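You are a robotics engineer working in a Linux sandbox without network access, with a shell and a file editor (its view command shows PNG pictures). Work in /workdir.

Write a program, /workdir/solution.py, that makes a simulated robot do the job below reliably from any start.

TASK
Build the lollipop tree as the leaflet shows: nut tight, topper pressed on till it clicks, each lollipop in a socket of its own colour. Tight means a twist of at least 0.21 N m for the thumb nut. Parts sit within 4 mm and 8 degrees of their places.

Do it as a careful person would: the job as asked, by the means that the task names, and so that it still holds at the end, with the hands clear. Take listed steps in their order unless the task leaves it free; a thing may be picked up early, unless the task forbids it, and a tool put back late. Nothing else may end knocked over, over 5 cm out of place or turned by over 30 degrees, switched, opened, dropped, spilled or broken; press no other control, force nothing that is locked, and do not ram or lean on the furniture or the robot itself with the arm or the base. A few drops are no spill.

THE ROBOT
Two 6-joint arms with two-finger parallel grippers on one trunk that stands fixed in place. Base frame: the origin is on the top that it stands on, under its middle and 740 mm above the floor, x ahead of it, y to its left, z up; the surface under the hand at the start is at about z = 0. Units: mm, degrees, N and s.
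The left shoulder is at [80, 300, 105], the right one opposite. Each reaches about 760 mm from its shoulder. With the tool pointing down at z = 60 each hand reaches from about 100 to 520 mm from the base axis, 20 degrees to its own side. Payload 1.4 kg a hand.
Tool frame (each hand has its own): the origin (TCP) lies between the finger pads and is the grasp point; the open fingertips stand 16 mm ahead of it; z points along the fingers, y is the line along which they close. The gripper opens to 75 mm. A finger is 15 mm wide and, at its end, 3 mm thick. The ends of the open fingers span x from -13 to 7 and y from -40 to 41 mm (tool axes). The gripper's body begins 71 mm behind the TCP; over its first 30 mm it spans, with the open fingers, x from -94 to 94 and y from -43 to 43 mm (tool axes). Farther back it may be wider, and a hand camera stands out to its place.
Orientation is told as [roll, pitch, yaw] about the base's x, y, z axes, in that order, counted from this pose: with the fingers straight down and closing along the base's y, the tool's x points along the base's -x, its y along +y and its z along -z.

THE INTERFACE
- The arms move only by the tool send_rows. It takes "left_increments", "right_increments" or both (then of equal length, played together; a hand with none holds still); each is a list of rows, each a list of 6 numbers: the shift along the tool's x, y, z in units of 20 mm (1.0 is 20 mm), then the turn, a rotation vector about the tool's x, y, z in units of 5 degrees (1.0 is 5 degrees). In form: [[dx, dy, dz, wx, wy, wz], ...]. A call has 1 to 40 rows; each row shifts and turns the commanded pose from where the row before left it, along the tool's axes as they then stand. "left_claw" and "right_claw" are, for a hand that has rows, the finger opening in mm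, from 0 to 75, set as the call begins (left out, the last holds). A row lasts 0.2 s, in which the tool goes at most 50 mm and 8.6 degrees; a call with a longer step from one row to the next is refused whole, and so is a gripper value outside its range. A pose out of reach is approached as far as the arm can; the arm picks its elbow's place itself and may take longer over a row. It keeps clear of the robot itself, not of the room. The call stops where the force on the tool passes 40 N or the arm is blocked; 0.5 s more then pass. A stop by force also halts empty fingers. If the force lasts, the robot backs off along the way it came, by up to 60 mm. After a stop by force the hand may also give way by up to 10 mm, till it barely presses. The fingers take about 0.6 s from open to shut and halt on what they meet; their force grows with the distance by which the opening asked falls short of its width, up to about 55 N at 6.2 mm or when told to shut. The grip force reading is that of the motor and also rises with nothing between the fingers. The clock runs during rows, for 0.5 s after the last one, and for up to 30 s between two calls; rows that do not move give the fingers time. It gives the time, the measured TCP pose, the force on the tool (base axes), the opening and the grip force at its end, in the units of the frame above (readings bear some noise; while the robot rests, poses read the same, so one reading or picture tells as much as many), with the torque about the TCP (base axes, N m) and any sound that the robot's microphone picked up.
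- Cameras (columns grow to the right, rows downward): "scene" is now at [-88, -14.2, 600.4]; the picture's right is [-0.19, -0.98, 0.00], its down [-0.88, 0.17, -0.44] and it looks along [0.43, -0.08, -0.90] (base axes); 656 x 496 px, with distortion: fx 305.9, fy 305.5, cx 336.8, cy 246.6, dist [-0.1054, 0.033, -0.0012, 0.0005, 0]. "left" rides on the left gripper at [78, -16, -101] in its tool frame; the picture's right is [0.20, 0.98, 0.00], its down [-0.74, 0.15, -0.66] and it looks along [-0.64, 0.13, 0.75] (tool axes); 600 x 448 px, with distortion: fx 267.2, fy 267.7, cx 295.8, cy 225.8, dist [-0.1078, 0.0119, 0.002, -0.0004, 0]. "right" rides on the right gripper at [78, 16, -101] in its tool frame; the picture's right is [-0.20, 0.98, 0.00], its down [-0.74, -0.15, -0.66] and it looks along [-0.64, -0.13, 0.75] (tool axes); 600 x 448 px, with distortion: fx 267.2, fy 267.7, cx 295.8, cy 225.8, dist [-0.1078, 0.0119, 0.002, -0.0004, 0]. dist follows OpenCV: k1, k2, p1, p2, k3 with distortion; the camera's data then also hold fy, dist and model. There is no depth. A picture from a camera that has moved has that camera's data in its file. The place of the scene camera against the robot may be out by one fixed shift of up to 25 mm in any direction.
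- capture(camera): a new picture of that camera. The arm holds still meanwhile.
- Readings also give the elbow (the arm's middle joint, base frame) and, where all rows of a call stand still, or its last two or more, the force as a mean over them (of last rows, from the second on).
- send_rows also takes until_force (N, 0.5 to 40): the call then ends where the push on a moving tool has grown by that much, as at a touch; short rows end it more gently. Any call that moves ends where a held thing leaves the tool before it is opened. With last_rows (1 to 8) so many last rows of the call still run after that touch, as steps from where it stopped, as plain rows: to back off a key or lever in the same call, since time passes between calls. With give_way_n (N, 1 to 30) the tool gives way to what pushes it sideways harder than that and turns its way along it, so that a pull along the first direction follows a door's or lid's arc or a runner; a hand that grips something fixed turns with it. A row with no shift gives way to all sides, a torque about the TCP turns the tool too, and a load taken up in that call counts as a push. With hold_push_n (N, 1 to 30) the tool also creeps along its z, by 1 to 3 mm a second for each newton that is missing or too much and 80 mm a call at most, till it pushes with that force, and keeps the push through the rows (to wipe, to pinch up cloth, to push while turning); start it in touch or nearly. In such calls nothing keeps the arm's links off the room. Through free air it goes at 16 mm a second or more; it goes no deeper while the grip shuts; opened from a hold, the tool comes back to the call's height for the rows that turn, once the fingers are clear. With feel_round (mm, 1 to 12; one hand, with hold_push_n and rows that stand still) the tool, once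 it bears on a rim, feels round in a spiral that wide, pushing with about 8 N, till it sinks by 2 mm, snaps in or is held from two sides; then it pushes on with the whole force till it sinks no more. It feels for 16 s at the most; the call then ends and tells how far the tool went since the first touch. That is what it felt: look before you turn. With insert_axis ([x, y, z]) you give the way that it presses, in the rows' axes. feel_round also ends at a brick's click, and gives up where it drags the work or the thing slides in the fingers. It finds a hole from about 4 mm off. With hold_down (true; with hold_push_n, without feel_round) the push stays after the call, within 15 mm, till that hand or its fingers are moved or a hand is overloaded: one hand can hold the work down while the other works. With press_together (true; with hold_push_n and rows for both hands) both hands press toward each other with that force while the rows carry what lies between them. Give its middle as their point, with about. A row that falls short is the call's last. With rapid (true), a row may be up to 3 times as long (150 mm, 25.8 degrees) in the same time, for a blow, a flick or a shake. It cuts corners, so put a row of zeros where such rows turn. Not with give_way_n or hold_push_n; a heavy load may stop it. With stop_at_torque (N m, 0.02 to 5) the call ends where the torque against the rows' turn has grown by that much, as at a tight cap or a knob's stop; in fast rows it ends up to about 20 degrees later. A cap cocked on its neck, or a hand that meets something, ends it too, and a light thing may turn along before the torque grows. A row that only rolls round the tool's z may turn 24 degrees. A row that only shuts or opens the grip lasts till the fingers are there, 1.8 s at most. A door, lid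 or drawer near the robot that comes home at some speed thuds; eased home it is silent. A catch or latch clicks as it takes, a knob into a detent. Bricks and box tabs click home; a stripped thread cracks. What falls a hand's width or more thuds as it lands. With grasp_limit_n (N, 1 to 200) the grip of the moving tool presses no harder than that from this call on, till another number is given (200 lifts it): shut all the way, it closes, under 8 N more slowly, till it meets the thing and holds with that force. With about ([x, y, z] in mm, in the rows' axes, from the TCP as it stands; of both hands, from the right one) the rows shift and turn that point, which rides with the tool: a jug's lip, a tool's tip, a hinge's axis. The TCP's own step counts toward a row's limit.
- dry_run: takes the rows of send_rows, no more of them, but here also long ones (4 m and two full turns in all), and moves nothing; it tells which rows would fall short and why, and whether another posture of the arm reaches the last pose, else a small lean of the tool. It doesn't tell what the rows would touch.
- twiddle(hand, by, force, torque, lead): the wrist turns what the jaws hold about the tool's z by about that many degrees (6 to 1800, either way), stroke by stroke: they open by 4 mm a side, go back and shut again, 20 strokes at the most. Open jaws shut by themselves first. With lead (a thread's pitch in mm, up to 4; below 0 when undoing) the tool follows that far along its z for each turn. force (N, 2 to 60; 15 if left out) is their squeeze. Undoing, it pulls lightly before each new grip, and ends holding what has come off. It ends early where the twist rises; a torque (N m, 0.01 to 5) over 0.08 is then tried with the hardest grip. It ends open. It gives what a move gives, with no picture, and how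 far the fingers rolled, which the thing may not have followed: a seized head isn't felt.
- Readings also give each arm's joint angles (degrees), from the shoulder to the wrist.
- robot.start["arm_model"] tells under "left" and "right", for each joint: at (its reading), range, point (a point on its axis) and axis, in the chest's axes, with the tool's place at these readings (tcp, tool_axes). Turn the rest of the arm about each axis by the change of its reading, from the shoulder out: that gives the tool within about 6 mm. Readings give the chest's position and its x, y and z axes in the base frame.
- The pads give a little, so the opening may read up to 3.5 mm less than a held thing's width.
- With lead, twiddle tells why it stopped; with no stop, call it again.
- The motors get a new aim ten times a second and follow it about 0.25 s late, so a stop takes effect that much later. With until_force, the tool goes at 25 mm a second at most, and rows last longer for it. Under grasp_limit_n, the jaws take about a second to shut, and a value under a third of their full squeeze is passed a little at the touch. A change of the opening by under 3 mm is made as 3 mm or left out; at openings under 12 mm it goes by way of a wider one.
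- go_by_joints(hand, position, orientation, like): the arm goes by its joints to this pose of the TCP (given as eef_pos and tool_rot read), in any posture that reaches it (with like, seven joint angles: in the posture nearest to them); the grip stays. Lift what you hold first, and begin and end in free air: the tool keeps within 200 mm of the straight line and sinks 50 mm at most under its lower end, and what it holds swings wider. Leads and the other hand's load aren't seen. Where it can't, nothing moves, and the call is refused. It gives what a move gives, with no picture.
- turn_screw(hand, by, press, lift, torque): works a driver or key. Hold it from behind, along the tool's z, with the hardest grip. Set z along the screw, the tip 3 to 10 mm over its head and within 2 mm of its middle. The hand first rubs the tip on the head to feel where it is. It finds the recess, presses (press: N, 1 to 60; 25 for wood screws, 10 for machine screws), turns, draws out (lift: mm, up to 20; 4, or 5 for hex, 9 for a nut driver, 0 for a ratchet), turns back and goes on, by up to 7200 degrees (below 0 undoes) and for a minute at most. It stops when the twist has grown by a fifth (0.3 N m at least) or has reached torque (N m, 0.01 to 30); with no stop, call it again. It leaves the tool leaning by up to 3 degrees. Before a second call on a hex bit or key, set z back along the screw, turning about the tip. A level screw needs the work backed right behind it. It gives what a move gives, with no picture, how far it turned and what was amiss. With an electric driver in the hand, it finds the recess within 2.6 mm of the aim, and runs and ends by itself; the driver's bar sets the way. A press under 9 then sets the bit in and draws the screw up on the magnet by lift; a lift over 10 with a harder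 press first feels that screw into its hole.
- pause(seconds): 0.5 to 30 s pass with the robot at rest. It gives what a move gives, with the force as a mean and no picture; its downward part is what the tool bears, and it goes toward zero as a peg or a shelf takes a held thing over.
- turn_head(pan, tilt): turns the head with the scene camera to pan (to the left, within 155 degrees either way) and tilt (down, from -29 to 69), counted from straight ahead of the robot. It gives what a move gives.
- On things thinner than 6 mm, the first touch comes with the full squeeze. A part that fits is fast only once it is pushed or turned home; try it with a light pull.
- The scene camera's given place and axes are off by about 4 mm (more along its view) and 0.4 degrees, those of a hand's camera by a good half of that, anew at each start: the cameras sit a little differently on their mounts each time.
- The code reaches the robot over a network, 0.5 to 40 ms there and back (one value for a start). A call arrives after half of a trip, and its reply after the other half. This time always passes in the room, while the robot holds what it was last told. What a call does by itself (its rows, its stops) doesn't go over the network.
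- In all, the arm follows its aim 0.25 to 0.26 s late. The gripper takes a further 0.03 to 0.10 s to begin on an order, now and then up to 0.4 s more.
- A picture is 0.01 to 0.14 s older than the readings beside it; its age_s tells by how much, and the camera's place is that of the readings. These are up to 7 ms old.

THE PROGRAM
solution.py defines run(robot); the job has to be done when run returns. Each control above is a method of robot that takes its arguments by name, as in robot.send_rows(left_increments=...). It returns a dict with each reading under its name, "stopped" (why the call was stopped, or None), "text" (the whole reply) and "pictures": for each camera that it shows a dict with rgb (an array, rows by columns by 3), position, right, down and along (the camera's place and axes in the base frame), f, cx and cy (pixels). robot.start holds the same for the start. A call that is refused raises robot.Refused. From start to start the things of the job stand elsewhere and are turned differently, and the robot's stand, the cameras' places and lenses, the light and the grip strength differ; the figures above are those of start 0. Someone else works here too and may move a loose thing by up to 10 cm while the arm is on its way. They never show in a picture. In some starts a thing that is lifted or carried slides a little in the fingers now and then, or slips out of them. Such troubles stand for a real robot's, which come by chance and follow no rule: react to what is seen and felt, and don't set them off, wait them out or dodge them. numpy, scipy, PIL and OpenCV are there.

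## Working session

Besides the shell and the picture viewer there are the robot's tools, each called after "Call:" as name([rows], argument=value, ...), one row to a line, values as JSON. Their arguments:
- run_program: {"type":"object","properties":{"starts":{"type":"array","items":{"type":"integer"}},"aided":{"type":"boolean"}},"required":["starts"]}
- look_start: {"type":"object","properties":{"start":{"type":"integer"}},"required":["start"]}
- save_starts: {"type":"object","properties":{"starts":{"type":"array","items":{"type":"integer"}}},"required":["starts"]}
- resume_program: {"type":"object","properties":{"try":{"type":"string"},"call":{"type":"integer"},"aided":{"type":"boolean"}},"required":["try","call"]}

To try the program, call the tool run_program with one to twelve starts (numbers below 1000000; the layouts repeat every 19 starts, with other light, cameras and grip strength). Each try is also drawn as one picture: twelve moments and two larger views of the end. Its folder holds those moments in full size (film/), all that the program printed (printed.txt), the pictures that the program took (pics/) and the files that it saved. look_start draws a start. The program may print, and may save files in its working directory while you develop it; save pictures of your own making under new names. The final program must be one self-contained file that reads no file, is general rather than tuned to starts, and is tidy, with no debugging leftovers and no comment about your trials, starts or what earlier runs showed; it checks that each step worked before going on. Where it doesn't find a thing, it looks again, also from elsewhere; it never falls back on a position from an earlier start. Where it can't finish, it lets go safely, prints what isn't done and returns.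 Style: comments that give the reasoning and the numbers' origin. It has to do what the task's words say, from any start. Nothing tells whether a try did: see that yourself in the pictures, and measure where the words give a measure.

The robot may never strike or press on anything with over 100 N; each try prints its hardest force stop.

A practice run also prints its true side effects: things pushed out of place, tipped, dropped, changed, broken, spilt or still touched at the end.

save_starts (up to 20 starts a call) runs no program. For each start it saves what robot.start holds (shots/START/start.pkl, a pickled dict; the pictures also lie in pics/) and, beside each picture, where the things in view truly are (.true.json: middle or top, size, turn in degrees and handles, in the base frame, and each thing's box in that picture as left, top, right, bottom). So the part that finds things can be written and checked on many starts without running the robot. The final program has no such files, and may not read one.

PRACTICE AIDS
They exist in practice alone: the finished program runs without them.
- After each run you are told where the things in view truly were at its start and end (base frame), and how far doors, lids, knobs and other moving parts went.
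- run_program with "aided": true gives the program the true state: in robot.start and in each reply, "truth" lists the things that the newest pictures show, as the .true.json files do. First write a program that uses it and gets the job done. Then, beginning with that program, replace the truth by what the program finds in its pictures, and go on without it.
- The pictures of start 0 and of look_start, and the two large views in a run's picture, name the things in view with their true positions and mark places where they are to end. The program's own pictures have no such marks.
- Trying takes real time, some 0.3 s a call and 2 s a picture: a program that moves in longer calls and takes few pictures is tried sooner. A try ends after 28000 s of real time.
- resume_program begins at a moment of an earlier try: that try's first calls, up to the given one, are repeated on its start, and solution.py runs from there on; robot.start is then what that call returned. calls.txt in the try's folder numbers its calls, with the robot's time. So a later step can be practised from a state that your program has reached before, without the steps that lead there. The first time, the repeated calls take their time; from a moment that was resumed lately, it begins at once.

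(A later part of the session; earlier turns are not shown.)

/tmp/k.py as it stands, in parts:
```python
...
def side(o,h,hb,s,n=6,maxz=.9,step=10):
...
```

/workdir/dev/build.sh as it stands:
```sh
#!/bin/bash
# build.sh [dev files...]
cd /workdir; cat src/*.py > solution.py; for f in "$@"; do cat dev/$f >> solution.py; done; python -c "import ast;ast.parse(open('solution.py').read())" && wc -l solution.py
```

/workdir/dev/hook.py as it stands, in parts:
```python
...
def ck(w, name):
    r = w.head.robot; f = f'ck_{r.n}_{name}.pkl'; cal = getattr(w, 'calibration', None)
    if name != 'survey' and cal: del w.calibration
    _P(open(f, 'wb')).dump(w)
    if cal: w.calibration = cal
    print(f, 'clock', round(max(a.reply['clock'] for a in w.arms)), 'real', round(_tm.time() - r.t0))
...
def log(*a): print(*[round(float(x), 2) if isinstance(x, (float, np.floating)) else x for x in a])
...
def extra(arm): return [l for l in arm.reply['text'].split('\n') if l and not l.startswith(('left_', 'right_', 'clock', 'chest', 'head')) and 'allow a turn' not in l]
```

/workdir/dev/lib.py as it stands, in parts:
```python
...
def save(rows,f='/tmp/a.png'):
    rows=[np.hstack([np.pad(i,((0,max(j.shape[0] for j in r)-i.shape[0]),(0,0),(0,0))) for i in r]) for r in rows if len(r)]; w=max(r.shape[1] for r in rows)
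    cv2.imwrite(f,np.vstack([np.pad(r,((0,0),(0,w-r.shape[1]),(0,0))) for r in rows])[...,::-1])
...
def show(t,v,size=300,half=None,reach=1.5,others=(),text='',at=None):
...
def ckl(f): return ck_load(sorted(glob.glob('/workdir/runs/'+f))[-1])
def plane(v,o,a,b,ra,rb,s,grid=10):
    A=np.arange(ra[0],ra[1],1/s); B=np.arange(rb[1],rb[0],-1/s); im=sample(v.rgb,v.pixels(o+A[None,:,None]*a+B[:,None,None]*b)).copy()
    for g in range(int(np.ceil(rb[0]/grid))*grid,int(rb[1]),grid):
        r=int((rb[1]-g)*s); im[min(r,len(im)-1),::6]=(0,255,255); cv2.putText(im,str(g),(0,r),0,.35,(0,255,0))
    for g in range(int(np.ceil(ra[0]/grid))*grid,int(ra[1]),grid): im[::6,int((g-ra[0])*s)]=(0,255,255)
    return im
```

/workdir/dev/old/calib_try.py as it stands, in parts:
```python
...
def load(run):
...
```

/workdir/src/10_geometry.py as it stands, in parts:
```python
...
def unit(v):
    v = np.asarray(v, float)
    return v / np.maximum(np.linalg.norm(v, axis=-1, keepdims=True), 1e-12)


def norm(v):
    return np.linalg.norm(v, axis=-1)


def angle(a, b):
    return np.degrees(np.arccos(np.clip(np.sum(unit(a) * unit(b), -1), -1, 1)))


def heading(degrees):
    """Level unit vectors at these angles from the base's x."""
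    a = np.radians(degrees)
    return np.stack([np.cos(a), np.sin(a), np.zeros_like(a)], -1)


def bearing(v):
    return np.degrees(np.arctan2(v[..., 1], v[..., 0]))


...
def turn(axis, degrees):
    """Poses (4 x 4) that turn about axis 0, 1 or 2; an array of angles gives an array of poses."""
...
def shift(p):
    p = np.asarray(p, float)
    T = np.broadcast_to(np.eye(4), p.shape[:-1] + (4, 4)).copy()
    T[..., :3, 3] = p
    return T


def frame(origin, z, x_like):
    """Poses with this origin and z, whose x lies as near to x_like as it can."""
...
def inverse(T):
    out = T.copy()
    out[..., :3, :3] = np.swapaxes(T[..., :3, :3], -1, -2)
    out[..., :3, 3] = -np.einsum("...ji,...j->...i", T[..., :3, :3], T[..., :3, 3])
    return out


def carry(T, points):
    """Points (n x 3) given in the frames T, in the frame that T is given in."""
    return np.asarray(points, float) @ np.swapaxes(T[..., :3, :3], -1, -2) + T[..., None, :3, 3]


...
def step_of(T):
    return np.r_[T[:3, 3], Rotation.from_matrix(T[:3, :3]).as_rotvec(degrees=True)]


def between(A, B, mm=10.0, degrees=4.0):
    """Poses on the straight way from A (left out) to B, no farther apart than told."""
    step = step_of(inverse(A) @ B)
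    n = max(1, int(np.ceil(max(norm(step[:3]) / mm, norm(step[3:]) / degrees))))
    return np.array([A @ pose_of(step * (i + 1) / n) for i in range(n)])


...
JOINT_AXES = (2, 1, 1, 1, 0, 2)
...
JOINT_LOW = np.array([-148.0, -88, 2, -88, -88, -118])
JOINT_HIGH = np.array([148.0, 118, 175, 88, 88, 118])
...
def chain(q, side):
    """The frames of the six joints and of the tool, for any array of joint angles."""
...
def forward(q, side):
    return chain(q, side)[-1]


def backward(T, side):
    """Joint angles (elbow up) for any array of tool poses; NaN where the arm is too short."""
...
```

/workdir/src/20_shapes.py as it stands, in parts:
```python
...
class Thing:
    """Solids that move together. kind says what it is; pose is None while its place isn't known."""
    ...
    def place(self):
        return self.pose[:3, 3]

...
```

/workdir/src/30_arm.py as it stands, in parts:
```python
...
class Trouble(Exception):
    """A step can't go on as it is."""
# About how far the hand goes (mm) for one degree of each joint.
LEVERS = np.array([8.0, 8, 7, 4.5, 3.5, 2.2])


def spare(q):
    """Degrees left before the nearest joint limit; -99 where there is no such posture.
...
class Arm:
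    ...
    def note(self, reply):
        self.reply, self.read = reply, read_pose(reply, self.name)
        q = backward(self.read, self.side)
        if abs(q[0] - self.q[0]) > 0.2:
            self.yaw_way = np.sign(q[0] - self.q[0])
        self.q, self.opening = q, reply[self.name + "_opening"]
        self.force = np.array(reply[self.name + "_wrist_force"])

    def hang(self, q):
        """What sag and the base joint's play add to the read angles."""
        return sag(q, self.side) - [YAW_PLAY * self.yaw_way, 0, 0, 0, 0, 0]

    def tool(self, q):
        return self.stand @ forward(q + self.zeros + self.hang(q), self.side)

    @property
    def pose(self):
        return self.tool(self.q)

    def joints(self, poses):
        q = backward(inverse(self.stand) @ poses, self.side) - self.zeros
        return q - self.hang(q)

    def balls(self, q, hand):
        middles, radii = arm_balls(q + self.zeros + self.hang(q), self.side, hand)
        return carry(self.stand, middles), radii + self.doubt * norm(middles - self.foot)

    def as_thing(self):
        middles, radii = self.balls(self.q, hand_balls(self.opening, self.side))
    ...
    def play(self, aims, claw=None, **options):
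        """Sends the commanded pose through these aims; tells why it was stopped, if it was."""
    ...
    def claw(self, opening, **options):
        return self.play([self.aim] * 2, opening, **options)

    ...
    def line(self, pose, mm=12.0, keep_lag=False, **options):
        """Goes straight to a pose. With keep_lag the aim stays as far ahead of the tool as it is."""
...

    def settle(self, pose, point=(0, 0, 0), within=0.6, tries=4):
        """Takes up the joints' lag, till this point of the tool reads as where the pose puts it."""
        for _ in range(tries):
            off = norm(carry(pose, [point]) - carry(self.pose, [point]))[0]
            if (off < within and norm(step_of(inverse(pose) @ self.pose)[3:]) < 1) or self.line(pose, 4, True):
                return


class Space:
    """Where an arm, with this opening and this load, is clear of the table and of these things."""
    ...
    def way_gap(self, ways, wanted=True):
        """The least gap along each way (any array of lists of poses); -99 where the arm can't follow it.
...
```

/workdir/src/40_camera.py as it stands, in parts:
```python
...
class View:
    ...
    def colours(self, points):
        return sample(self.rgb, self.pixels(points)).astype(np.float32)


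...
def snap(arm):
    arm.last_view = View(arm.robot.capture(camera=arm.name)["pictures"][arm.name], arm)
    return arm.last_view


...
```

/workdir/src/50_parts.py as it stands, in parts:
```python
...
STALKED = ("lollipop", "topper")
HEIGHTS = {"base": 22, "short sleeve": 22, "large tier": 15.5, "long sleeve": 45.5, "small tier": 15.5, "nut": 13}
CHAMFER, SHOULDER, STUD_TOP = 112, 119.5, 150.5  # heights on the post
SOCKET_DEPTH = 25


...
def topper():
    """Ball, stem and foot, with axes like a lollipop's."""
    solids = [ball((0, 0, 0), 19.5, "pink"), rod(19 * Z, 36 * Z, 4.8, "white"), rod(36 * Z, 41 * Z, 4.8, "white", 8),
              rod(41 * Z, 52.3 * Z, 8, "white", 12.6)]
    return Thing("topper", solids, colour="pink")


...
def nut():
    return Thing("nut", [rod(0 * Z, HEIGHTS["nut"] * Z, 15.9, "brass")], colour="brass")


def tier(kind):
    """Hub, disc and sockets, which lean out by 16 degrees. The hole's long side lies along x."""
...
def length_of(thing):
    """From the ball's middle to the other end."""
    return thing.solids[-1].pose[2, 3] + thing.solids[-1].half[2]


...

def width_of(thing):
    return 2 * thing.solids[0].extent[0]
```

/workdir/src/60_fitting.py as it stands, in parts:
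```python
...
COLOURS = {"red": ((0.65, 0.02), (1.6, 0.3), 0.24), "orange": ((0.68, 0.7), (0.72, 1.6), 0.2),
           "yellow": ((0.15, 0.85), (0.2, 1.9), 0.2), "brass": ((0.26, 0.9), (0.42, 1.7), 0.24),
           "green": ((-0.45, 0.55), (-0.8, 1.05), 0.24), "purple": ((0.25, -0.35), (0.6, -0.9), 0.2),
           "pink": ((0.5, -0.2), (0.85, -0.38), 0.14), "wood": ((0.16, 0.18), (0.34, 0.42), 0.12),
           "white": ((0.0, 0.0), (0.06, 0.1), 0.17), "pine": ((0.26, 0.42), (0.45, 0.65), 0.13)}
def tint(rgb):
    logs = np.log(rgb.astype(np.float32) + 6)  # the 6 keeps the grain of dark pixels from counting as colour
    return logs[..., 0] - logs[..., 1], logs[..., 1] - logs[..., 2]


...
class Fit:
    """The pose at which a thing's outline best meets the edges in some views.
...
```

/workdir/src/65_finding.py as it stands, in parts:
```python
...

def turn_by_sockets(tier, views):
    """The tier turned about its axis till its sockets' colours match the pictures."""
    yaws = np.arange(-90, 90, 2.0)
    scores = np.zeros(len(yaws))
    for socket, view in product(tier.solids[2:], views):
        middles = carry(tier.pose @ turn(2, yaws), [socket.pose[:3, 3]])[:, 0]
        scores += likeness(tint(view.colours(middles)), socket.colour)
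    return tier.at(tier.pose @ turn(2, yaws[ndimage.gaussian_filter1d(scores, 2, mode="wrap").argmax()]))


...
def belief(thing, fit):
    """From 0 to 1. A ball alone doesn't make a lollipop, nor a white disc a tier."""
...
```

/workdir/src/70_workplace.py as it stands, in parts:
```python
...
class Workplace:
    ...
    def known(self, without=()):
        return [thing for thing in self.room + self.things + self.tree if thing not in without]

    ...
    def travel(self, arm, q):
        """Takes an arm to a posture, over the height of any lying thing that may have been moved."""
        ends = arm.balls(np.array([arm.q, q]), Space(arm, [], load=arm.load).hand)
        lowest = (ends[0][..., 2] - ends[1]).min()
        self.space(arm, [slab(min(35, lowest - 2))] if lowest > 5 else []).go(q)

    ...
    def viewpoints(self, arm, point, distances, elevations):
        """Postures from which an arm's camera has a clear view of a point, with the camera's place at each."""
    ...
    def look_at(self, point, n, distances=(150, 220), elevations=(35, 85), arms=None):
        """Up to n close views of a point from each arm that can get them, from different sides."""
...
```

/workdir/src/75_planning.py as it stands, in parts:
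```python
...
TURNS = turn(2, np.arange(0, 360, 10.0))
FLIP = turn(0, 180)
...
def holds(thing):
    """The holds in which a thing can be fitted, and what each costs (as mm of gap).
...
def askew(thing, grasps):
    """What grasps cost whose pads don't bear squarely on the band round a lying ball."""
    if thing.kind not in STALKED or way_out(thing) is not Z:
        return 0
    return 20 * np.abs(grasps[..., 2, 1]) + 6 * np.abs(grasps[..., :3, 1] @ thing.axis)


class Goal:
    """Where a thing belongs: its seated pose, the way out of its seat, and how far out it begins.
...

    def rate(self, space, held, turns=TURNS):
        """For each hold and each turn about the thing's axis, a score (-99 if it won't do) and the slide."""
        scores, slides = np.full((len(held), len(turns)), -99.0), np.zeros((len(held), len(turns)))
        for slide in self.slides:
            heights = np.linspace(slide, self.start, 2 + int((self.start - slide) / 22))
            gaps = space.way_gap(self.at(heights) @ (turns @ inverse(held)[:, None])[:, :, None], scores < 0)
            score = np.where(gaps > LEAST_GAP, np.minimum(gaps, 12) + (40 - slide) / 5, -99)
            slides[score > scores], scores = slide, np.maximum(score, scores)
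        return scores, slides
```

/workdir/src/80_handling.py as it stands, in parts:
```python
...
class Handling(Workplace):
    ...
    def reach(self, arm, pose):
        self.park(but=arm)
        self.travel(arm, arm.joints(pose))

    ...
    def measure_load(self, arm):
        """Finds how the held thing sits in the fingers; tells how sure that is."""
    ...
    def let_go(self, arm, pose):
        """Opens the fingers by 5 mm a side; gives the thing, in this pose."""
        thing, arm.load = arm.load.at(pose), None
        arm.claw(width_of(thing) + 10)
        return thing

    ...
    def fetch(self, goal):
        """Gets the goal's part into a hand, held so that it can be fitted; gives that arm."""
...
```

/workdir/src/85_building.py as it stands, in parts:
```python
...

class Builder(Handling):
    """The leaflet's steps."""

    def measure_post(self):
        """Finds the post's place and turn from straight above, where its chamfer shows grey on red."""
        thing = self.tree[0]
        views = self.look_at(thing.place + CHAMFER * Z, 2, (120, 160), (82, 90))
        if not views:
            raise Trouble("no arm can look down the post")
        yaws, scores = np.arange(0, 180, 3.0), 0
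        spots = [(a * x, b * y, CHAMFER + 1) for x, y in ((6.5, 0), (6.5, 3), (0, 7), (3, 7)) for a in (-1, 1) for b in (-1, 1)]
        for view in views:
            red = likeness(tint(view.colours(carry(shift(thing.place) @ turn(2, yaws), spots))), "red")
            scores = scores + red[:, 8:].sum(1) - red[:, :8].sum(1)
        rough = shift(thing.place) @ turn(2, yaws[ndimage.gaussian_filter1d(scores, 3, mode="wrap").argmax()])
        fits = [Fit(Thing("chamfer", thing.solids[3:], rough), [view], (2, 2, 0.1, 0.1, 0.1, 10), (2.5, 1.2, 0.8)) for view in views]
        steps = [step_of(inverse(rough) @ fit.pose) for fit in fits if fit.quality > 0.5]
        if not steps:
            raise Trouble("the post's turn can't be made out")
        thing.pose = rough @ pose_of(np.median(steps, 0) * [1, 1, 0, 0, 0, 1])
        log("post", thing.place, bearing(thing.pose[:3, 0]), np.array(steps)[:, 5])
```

```bash
cd /workdir; python - <<'E'
import re
def sub(f,a,b):
    s=open(f).read(); assert s.count(a)==1,(f,a,s.count(a)); open(f,'w').write(s.replace(a,b))
sub('src/30_arm.py','''LEVERS = np.array([8.0, 8, 7, 4.5, 3.5, 2.2])
''','''LEVERS = np.array([8.0, 8, 7, 4.5, 3.5, 2.2])
# N m for each radian by which a joint is kept from its aim, as its readings show when it presses.
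STIFFNESS = np.array([80.0, 80, 80, 10, 10, 10])
''')
sub('src/30_arm.py','''        self.force = np.array(reply[self.name + "_wrist_force"])
''','''        self.force, self.torque = (np.array(reply[self.name + key]) for key in ("_wrist_force", "_wrist_torque"))
''')
sub('src/30_arm.py','''    def joints(self, poses):''','''    @property
    def held(self):
        """The held thing, posed in the base frame."""
        return self.load.at(self.pose @ self.load.pose)

    def joints(self, poses):''')
sub('src/30_arm.py','''    def settle(self, pose, point=(0, 0, 0), within=0.6, tries=4):
        """Takes up the joints' lag, till this point of the tool reads as where the pose puts it."""
        for _ in range(tries):
            off = norm(carry(pose, [point]) - carry(self.pose, [point]))[0]
            if (off < within and norm(step_of(inverse(pose) @ self.pose)[3:]) < 1) or self.line(pose, 4, True):
                return
''','''    def follow(self, poses, **options):
        """Goes through poses that lie a row apart, as far as the joints' ranges allow."""
        q = self.joints(np.array([*poses, poses[-1]]))
        if not np.isfinite(q).all():
            raise Trouble("a move leaves the arm's reach")
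        aims = forward(np.clip(q, JOINT_LOW, JOINT_HIGH), self.side)
        return self.play([*between(self.aim, aims[0], 6, 3), *aims[1:]], **options)

    def settle(self, pose, point=(0, 0, 0), within=0.6, tries=4):
        """Takes up the joints' lag, till this point of the tool reads as where the pose puts it.

        That lag then stays in the commanded pose, so that moves from here start without it.
        """
        for _ in range(tries):
            off = norm(carry(pose, [point]) - carry(self.pose, [point]))[0]
            if (off < within and norm(step_of(inverse(pose) @ self.pose)[3:]) < 1) or self.line(pose, 4, True):
                break
        self.aim = self.read

    def press(self, rest, force, point):
        """Presses with a force (N, base axes) at a point of the tool, over what it does at the aim rest.

        The wrist is far softer than the arm, so an aim straight beyond the work would push askew.
        Each joint is given the lead that its own share of the force asks for.
        """
        frames = chain(self.q, self.side)
        at = carry(frames[6], [point])[0]
        torques = np.array([np.cross(at - F[:3, 3], force) @ F[:3, axis] for F, axis in zip(frames, JOINT_AXES)]) / 1000
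        q = np.clip(backward(rest, self.side) + np.degrees(torques / STIFFNESS), JOINT_LOW, JOINT_HIGH)
        return self.play([*between(self.aim, forward(q, self.side), 8, 2), *[forward(q, self.side)] * 2])
''')
sub('src/50_parts.py','"small tier": 15.5, "nut": 13}','"small tier": 15.5, "nut": 13.5}')
sub('src/50_parts.py','''SOCKET_DEPTH = 25
''','''THREAD_TOP, PITCH = 128, 1.25  # over its thread the stud is plain, and the nut slides
SOCKET_DEPTH = 25
''')
E
cat >> src/85_building.py <<'E'

    def measure_tree(self):
        """Finds anew how the tiers stand: they have play on the post, and the base may turn with the nut."""
        views = self.look_at(self.tree[0].place + 90 * Z, 2, (170, 230), (40, 70))
        for thing in self.tree:
            if "tier" in thing.kind:
                turned = turn_by_sockets(thing, views, 30)
                fit = Fit(turned, views, (4, 4, 1, 0.5, 0.5, 4), (6, 3, 1.2), self.known([thing]))
                log("tier", belief(thing, fit), step_of(inverse(thing.pose) @ fit.pose))
                if belief(thing, fit) < 0.4:
                    raise Trouble(f"the {thing.name} isn't where it was put")
                moved, thing.pose = (fit.pose - thing.pose)[:3, 3] * [1, 1, 0], fit.pose
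        for thing in self.tree:
            if "tier" not in thing.kind:
                thing.pose = shift(moved) @ thing.pose

    def bring(self, goal, turns=TURNS):
        """Fetches a part, and turns its goal about their axis as suits the hold; gives the arm and the slide."""
        arm = self.fetch(goal)
        scores, slides = (a[0] for a in goal.rate(Space(arm, self.known(), width_of(goal.thing) + 10), arm.load.pose[None], turns))
        if scores.max() < 0:
            raise Trouble(f"the {goal.thing.name} sits badly in the fingers")
        best = (scores + 0.1 * ndimage.gaussian_filter1d(np.maximum(scores, 0), 2, mode="wrap")).argmax()
        goal.seat = goal.seat @ turns[best]
        log("bring", goal.thing.name, arm.name, scores[best], slides[best], angle(arm.load.axis, Z))
        return arm, slides[best]

    def lower(self, arm, goal, height, twist):
        """Lowers the held part to this height over its seat, and tells whether it got there.

        Where it catches, the arm's softness leaves it bearing with a few newtons. It is then twisted
        and circled: turning takes away the friction that keeps it from centring.
        """
        phase = np.linspace(0, 360, 17)
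        for radius in (0, 1.5, 4):
            aside = shift(radius * heading(phase) * np.minimum(1, np.minimum(phase, 360 - phase) / 60)[:, None])
            poses = goal.at(height) @ aside @ turn(2, twist * np.sin(np.radians(phase))) @ inverse(arm.load.pose)
            if arm.follow(poses) if radius else arm.line(poses[0], 5):
                return False
            log("lower", height, radius, step_of(inverse(goal.at(height)) @ arm.held.pose), arm.force)
            if goal.height_of(arm.held) < height + 3.5:
                return True
        return False

    def hold_over(self, arm, goal):
        """Holds the part just over its seat's mouth, with its end in line."""
        self.reach(arm, goal.at(goal.start + 8) @ inverse(arm.load.pose))
        if self.measure_load(arm) < 0.3:
            raise Trouble(f"the {goal.thing.name} can't be made out in the fingers")
        arm.settle(goal.at(goal.start) @ inverse(arm.load.pose), end_of(arm.load))

    def leave(self, arm, goal):
        """Lets the part go in its seat and lifts the hand off it."""
        clear = shift((goal.start + 6 - goal.height_of(arm.held)) * goal.out) @ arm.pose
        arm.aim = arm.aim if norm((arm.aim - arm.read)[:3, 3]) < 8 else arm.aim
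        thing = self.let_go(arm, goal.seat)
        arm.line(clear)
        return thing

    def screw_plan(self, goal):
        """The arm, the nut's pose in its hand and the turns (first to last) of the longest clear stroke."""
        plans = []
        for arm in self.arms:
            held = holds(goal.thing)[0]
            ways = goal.at([0, 8, goal.start]) @ (TURNS @ inverse(held)[:, None])[:, :, None]
            gaps = Space(arm, self.known(), width_of(goal.thing) + 10).way_gap(ways)
            rolls = arm.joints(ways[:, :, 0])[..., 5]
            for k, first in product(range(len(held)), range(len(TURNS))):
                n = 0
                while gaps[k, first - n] > 4 and abs(rolls[k, first - n] - rolls[k, first]) <= 15 * n and n < 20:
                    n += 1
                plans.append((n, arm, held[k], 10.0 * (first - np.arange(n))))
        return max(plans, key=lambda plan: plan[0])[1:]

    def tighten(self, arm, grip, turns):
        """Turns on in steps of 4 degrees, at most to the last of the turns; tells whether the nut is tight."""
        for a in np.arange(*turns, -4.0):
            arm.follow([grip(a)] * 3)
            log("  twist", a, arm.torque * 100, arm.opening)
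            if arm.torque[2] > TIGHT:
                return True
        return False
E
python - <<'E'
def sub(f,a,b):
    s=open(f).read(); assert s.count(a)==1,(f,a,s.count(a)); open(f,'w').write(s.replace(a,b))
sub('/workdir/src/65_finding.py','''def turn_by_sockets(tier, views):
    """The tier turned about its axis till its sockets' colours match the pictures."""
    yaws = np.arange(-90, 90, 2.0)''','''def turn_by_sockets(tier, views, most=90):
    """The tier turned about its axis, by so many degrees at most, till its sockets' colours match the pictures."""
    yaws = np.arange(-most, most, 2.0)''')
sub('/workdir/src/50_parts.py','''def width_of(thing):''','''def end_of(thing):
    """The middle of the end that goes into or onto its place."""
    return thing.place + thing.axis * (length_of(thing) if thing.kind in STALKED else 0)


def width_of(thing):''')
sub('/workdir/src/75_planning.py','''    def rate(self, space''','''    def height_of(self, thing):
        return (thing.place - self.seat[:3, 3]) @ self.out

    def rate(self, space''')
sub('/workdir/src/85_building.py','''class Builder(Handling):''','''TIGHT = 0.42  # N m as read: twice what is asked, as the joints' friction adds about 0.1


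class Builder(Handling):''')
E
echo 016_start1/ck_308_regrip.pkl > dev/resume.txt; cat > dev/e7.py <<'E'
def experiment(robot, w):
    b = w.tree[0]; arm, k, n = w.nut; L = w.L
    G = lambda a, z=120.3: b.pose @ shift(z * Z) @ turn(2, a) @ inverse(L.pose)
    s = arm.follow([G(10 * k - a) for a in np.arange(0, 151, 7.)], stop_at_torque=0.15); a = bearing((inverse(b.pose) @ arm.pose @ L.pose)[:3, 0]); a = 10 * k - (10 * k - a) % 360
    log(s, 10 * k - a, arm.torque)
    log(w.tighten(arm, G, (a - 3, 10 * k - 150)))
    a = bearing((inverse(b.pose) @ arm.pose @ L.pose)[:3, 0])
    arm.follow([G(a)]); arm.claw(42); arm.line(G(a, 160)); w.tree.append(nut().at(b.pose @ shift(120.5 * Z)))
    w.tree = [t if 'tier' not in t.kind else tier(t.kind).at(t.pose) for t in w.tree]
    w.things = [t if t.kind != 'topper' else topper().at(t.pose) for t in w.things]
    w.measure_tree(); ck(w, 'tight')
    goal = Goal(topper(), b.pose @ shift((134 + 52.3) * Z) @ FLIP, Z, 22)
    arm, _ = w.bring(goal); w.hold_over(arm, goal); snap(arm); w.goal = goal; w.arm = arm; ck(w, 'hover')
    log(w.lower(arm, goal, 8, 15)); snap(arm); ck(w, 'on')
    arm.line(goal.at(0) @ inverse(arm.load.pose), 3); log(goal.height_of(arm.held), arm.force, extra(arm)); snap(arm)
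E
dev/build.sh hook.py e7.py
```

```text
2013 solution.py
```

Call:
resume_program(try="016_start1", call=308, aided=true)

```text
start 1: the program ran to its end; ended at 664 s after 39 calls; force stops 0; side effects: lt topper is still touched; picture: runs/017_start1/film.png
truly, at the start (base frame, mm): short sleeve middle [444.0, -15.0, 11.0], turned 132.0 degrees; long sleeve middle [458.0, 39.0, 23.0], turned 174.0 degrees; large tier middle [302.0, 40.0, 15.0], turned -90.0 degrees; small tier middle [279.0, -363.0, 15.0], turned -2.0 degrees; red lollipop middle [222.0, 326.0, 9.0], turned 124.0 degrees; yellow lollipop middle [107.0, -451.0, 9.0], turned 173.0 degrees; red lollipop middle [450.0, -247.0, 9.0], turned -73.0 degrees; yellow lollipop middle [150.0, 66.0, 9.0], turned 105.0 degrees; red lollipop middle [451.0, -640.0, 9.0], turned -72.0 degrees; yellow lollipop middle [394.0, -340.0, 9.0], turned 62.0 degrees; red lollipop middle [319.0, 321.0, 9.0], turned 34.0 degrees; yellow lollipop middle [135.0, 175.0, 9.0], turned -46.0 degrees; green lollipop middle [296.0, -662.0, 9.0], turned -81.0 degrees; purple lollipop middle [453.0, 279.0, 9.0], turned 6.0 degrees; orange lollipop middle [144.0, -558.0, 9.0], turned 52.0 degrees; green lollipop middle [475.0, 141.0, 9.0], turned -67.0 degrees
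truly, at the end (base frame, mm): large tier middle [310.0, -174.0, 59.0], turned -102.0 degrees; small tier middle [310.0, -175.0, 120.0], turned -101.0 degrees; red lollipop middle [222.0, 326.0, 9.0], turned 124.0 degrees; yellow lollipop middle [107.0, -451.0, 9.0], turned 173.0 degrees; red lollipop middle [450.0, -247.0, 9.0], turned -73.0 degrees; yellow lollipop middle [150.0, 66.0, 9.0], turned 105.0 degrees; red lollipop middle [451.0, -640.0, 9.0], turned -72.0 degrees; yellow lollipop middle [394.0, -340.0, 9.0], turned 62.0 degrees; red lollipop middle [319.0, 321.0, 9.0], turned 34.0 degrees; yellow lollipop middle [135.0, 175.0, 9.0], turned -46.0 degrees; green lollipop middle [296.0, -662.0, 9.0], turned -81.0 degrees; purple lollipop middle [453.0, 279.0, 9.0], turned 6.0 degrees; green lollipop middle [475.0, 141.0, 9.0], turned -67.0 degrees; purple lollipop middle [523.0, -528.0, 9.0], turned 89.0 degrees; orange lollipop middle [188.0, -236.0, 9.0], turned -14.0 degrees; thumb nut middle [310.0, -175.0, 128.0], turned -127.0 degrees
None 144.0 [-0.1  0.1  0.3]
  twist 23.0 [-7.  5. 24.] 31.4
False
tier 0.61 [ -0.5  -2.4  -1.7  -0.4  -0.2 -11.1]
tier 0.63 [ -0.1  -2.6  -0.6  -0.    0.1 -10.4]
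ck_323_tight.pkl clock 620 real 61
seen topper 1.0 [ 0.2  0.8 -0.1]
shut 37.8 51.3 [-1.2  0.8  2.  -0.3 -0.1 -0.4] [-7.3  0.9 -0.1]
held 0.88 [ 0.5  0.2 -0.  -0.1  2.3  0.2] 37.8
bring topper right 20.0 0.0 73.39
held 0.5 [-0.6 -0.4  0.9 -0.1  2.7  0.5] 37.8
ck_341_hover.pkl clock 653 real 111
lower 8 0 [ 0.7  0.1 -8.3 -0.5  1.5  0. ] [-0.1  1.   2. ]
lower 8 1.5 [ 1.1  0.2 -7.8 -0.7  1.6 -0.1] [-0.4 -1.5 -1.9]
lower 8 4 [ 1.9  0.1 -8.3 -0.5  1.9 -0.3] [0.1 0.5 1.6]
False
ck_345_on.pkl clock 662 real 134
14.16 [-0.3 -0.6  2.1] []
```

```bash
cd /workdir; cat > /tmp/t.py <<'E'
exec(open('/workdir/dev/lib.py').read())
w=ckl('017_start1/ck_341*'); arm=w.arm; v=arm.last_view; t=arm.load.at(v.tool@arm.load.pose)
w2=ckl('017_start1/ck_345*'); v2=w2.arm.last_view; t2=w2.arm.held
fs=sorted(glob.glob('runs/017_start1/pics/*.png')); print(fs[-6:])
up=lambda im: cv2.resize(im[100:380,160:440],None,fx=1.8,fy=1.8,interpolation=cv2.INTER_CUBIC)
film=cv2.imread(sorted(glob.glob('runs/017_start1/film/*'))[-1])[...,::-1]; print(film.shape)
save([[show(t,v,500,60),show(t2,v2,500,60),up(cv2.imread(fs[-1])[...,::-1])],[up(cv2.imread(fs[-5])[...,::-1]),cv2.resize(film[100:350,330:600],None,fx=2,fy=2,interpolation=cv2.INTER_CUBIC)]])
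E
python /tmp/t.py
```

```text
['runs/017_start1/pics/378_right.png', 'runs/017_start1/pics/386_right.png', 'runs/017_start1/pics/390_right.png', 'runs/017_start1/pics/394_right.png', 'runs/017_start1/pics/398_right.png', 'runs/017_start1/pics/400_right.png']
(400, 640, 3)
```

View /tmp/a.png

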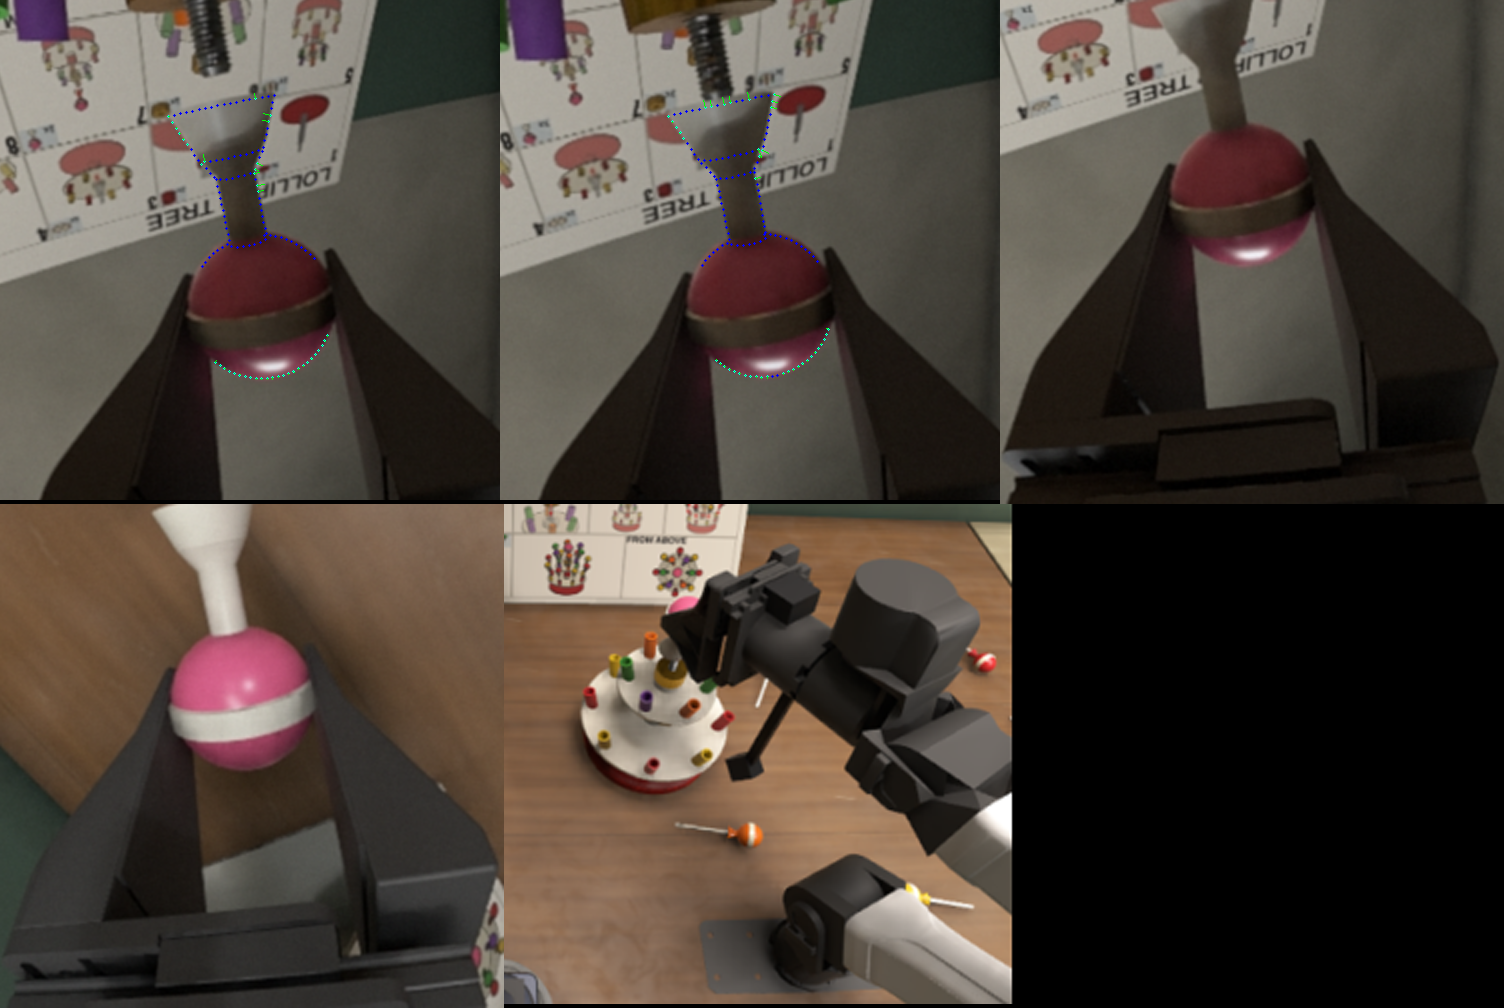

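```bash
cd /workdir; echo 017_start1/ck_345_on.pkl > dev/resume.txt; cat > dev/e7.py <<'E'
def experiment(robot, w):
    arm, goal = w.arm, w.goal; o = w.arms[0]; b = w.tree[0]; p = b.place + 150 * Z
    q, eyes = w.viewpoints(o, p, (110, 200), (0, 30)); side = np.abs(angle((eyes - p) * [1, 1, 0], (arm.last_view.eye - p) * [1, 1, 0]) - 90)
    log(len(q), side.min()); w.travel(o, q[(side + norm(eyes - p) / 5).argmin()]); snap(o); snap(arm); ck(w, 'side')
    print([t for t in robot.truth if 'top' in t['name']])
    rest = forward(arm.joints(goal.at(15) @ inverse(arm.load.pose)), arm.side)
    for f in (3, 6, 9, 12, 15):
        s = arm.press(rest, -f * Z, arm.load.place); log(f, s, step_of(inverse(goal.seat) @ arm.held.pose), arm.force, extra(arm))
        if extra(arm): break
    snap(o); snap(arm); ck(w, 'pressed')
    arm.press(rest, 0 * Z, arm.load.place)
E
dev/build.sh hook.py e7.py
```

```text
2009 solution.py
```

Call:
resume_program(try="017_start1", call=345, aided=true)

```text
start 1: the program ran to its end; ended at 679 s after 11 calls; force stops 0; side effects: lt topper is still touched; picture: runs/018_start1/film.png
truly, at the start (base frame, mm): short sleeve middle [444.0, -15.0, 11.0], turned 132.0 degrees; long sleeve middle [458.0, 39.0, 23.0], turned 174.0 degrees; large tier middle [302.0, 40.0, 15.0], turned -90.0 degrees; small tier middle [279.0, -363.0, 15.0], turned -2.0 degrees; red lollipop middle [222.0, 326.0, 9.0], turned 124.0 degrees; yellow lollipop middle [107.0, -451.0, 9.0], turned 173.0 degrees; red lollipop middle [450.0, -247.0, 9.0], turned -73.0 degrees; yellow lollipop middle [150.0, 66.0, 9.0], turned 105.0 degrees; red lollipop middle [451.0, -640.0, 9.0], turned -72.0 degrees; yellow lollipop middle [394.0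, -340.0, 9.0], turned 62.0 degrees; red lollipop middle [319.0, 321.0, 9.0], turned 34.0 degrees; yellow lollipop middle [135.0, 175.0, 9.0], turned -46.0 degrees; green lollipop middle [296.0, -662.0, 9.0], turned -81.0 degrees; purple lollipop middle [453.0, 279.0, 9.0], turned 6.0 degrees; orange lollipop middle [144.0, -558.0, 9.0], turned 52.0 degrees; green lollipop middle [475.0, 141.0, 9.0], turned -67.0 degrees
truly, at the end (base frame, mm): long sleeve middle [311.0, -175.0, 82.0], turned 140.0 degrees; large tier middle [310.0, -174.0, 59.0], turned -102.0 degrees; small tier middle [310.0, -175.0, 120.0], turned -101.0 degrees; red lollipop middle [222.0, 326.0, 9.0], turned 124.0 degrees; yellow lollipop middle [107.0, -451.0, 9.0], turned 173.0 degrees; red lollipop middle [450.0, -247.0, 9.0], turned -73.0 degrees; yellow lollipop middle [150.0, 66.0, 9.0], turned 105.0 degrees; red lollipop middle [451.0, -640.0, 9.0], turned -72.0 degrees; yellow lollipop middle [394.0, -340.0, 9.0], turned 62.0 degrees; red lollipop middle [319.0, 321.0, 9.0], turned 34.0 degrees; yellow lollipop middle [135.0, 175.0, 9.0], turned -46.0 degrees; purple lollipop middle [453.0, 279.0, 9.0], turned 6.0 degrees; orange lollipop middle [144.0, -558.0, 9.0], turned 52.0 degrees; green lollipop middle [475.0, 141.0, 9.0], turned -67.0 degrees; purple lollipop middle [523.0, -528.0, 9.0], turned 89.0 degrees; orange lollipop middle [188.0, -236.0, 9.0], turned -14.0 degrees
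4 10.43
ck_348_side.pkl clock 668 real 17
[]
3 None [ -0.4   0.1 -12.9  -0.1  -0.1  -0.2] [ 0.1 -0.6  1.3] []
6 None [ -1.3   0.1 -11.9  -0.   -0.4  -0.1] [0.5 0.5 5.4] []
9 None [ -1.5   0.3 -10.9  -0.1  -0.7   0.1] [0.9 0.6 8.4] []
12 None [-2.2 -0.1 -8.9  0.1 -1.2  0. ] [-0.2 -0.7 10.2] []
15 stopped in row 6 (right hand): the arm was blocked; the commanded pose is now the measured one [  3.1   1.5 -22.9  -0.4   2.    0.2] [-0.6 -0.3  0.4] ['stops so far: 1', 'stopped in row 6 (right hand): the arm was blocked; the commanded pose is now the measured one']
ck_355_pressed.pkl clock 677 real 43
```

```bash
cd /workdir; cat > /tmp/t.py <<'E'
exec(open('/workdir/dev/lib.py').read())
R=[]
for n in ('side','pressed'):
    w=ckl(f'018_start1/ck_*{n}*'); arm=w.arm; p=w.tree[0].place+155*Z
    for a in w.arms:
        v=a.last_view; R.append(plane(v,w.tree[0].place,unit(np.cross(Z,v.eye-p)),Z,(-22,22),(125,195),8,5))
save([R])
E
python /tmp/t.py
```

```text
(no output)
```

View /tmp/a.png

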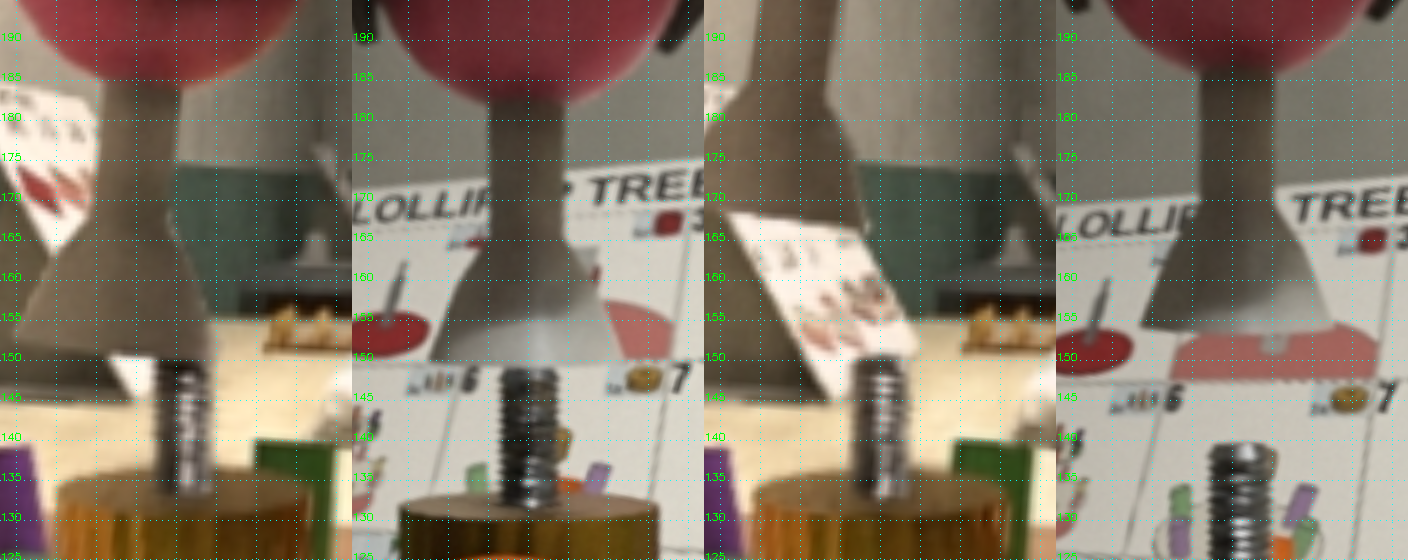

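```bash
cd /workdir; cat > /tmp/t.py <<'E'
exec(open('/workdir/dev/lib.py').read())
w=ckl(f'018_start1/ck_*side*'); arm=w.arm; V=[a.last_view for a in w.arms]; t=arm.held
print('held',t.place-w.tree[0].place,t.axis, 'in hand',arm.load.place, angle(arm.load.axis,Z)); print('q',arm.q, 'tool z',arm.pose[:3,2], 'eyes',[v.eye-t.place for v in V])
for v in V:
    for u in (w.tree[-1],w.tree[-2]):
        f=Fit(u,[v],(3,3,3,.3,.3,1),(4,2,1)); print(u.kind,(f.pose-u.pose)[:3,3],round(f.quality,2),f.doubt)
COLOURS['pink']=((0.5,-0.2),(1.1,-0.1),0.3)
bl=Thing('ball',t.solids[:1],t.pose)
for vs in ([V[0]],[V[1]],V):
    f=Fit(bl,vs,(6,6,6,1,1,1),(6,3,1)); print('ball',(f.pose-t.pose)[:3,3],arm.pose[:3,:3].T@(f.pose-t.pose)[:3,3],f.quality,f.doubt)
rgb=V[1].colours(t.place+np.array([[0,0,z] for z in (-15,-10,10,15)])); print(rgb,tint(rgb))
save([[show(t,v,600,75,6) for v in V]])
E
python /tmp/t.py
```

```text
held [  1.53   1.09 202.63] [ 0.03  0.01 -1.  ] in hand [-1.3  -0.22  1.99] 76.12694411790338
q [ 22.8  -54.17 149.32   7.07  -6.59  -0.11] tool z [ 0.87  0.46 -0.21] eyes [array([-35.98, 192.48, -31.09]), array([-115.52,  -44.22,  -56.45])]
nut [-2.06  0.28 -0.34] 0.51 [0.43 1.83 0.55 0.3  0.29 1.  ]
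small tier [-0.55 -1.19 -0.02] 0.61 [0.18 0.58 0.24 0.23 0.2  0.27]
nut [-1.26 -0.47 -2.29] 0.48 [0.35 0.14 0.14 0.28 0.29 1.  ]
small tier [-1.36 -0.89 -1.09] 0.58 [0.29 0.13 0.1  0.14 0.16 0.17]
ball [0.3  1.14 1.05] [-1.21  0.84  0.57] 0.6363636363636364 [0.25 0.8  0.15 1.   1.   1.  ]
ball [-1.38 -0.59 -0.66] [ 0.95  0.14 -1.33] 0.9183673469387755 [0.35 0.17 0.19 1.   1.   1.  ]
ball [0.74 0.21 0.97] [-1.1  -0.18  0.54] 0.6206896551724138 [0.11 0.16 0.07 1.   1.   1.  ]
[[100.  41.  45.]
 [108.  47.  51.]
 [ 65.  54.  44.]
 [119.  59.  74.]] (array([0.81, 0.77, 0.17, 0.65], dtype=float32), array([-0.08, -0.07,  0.18, -0.21], dtype=float32))
```

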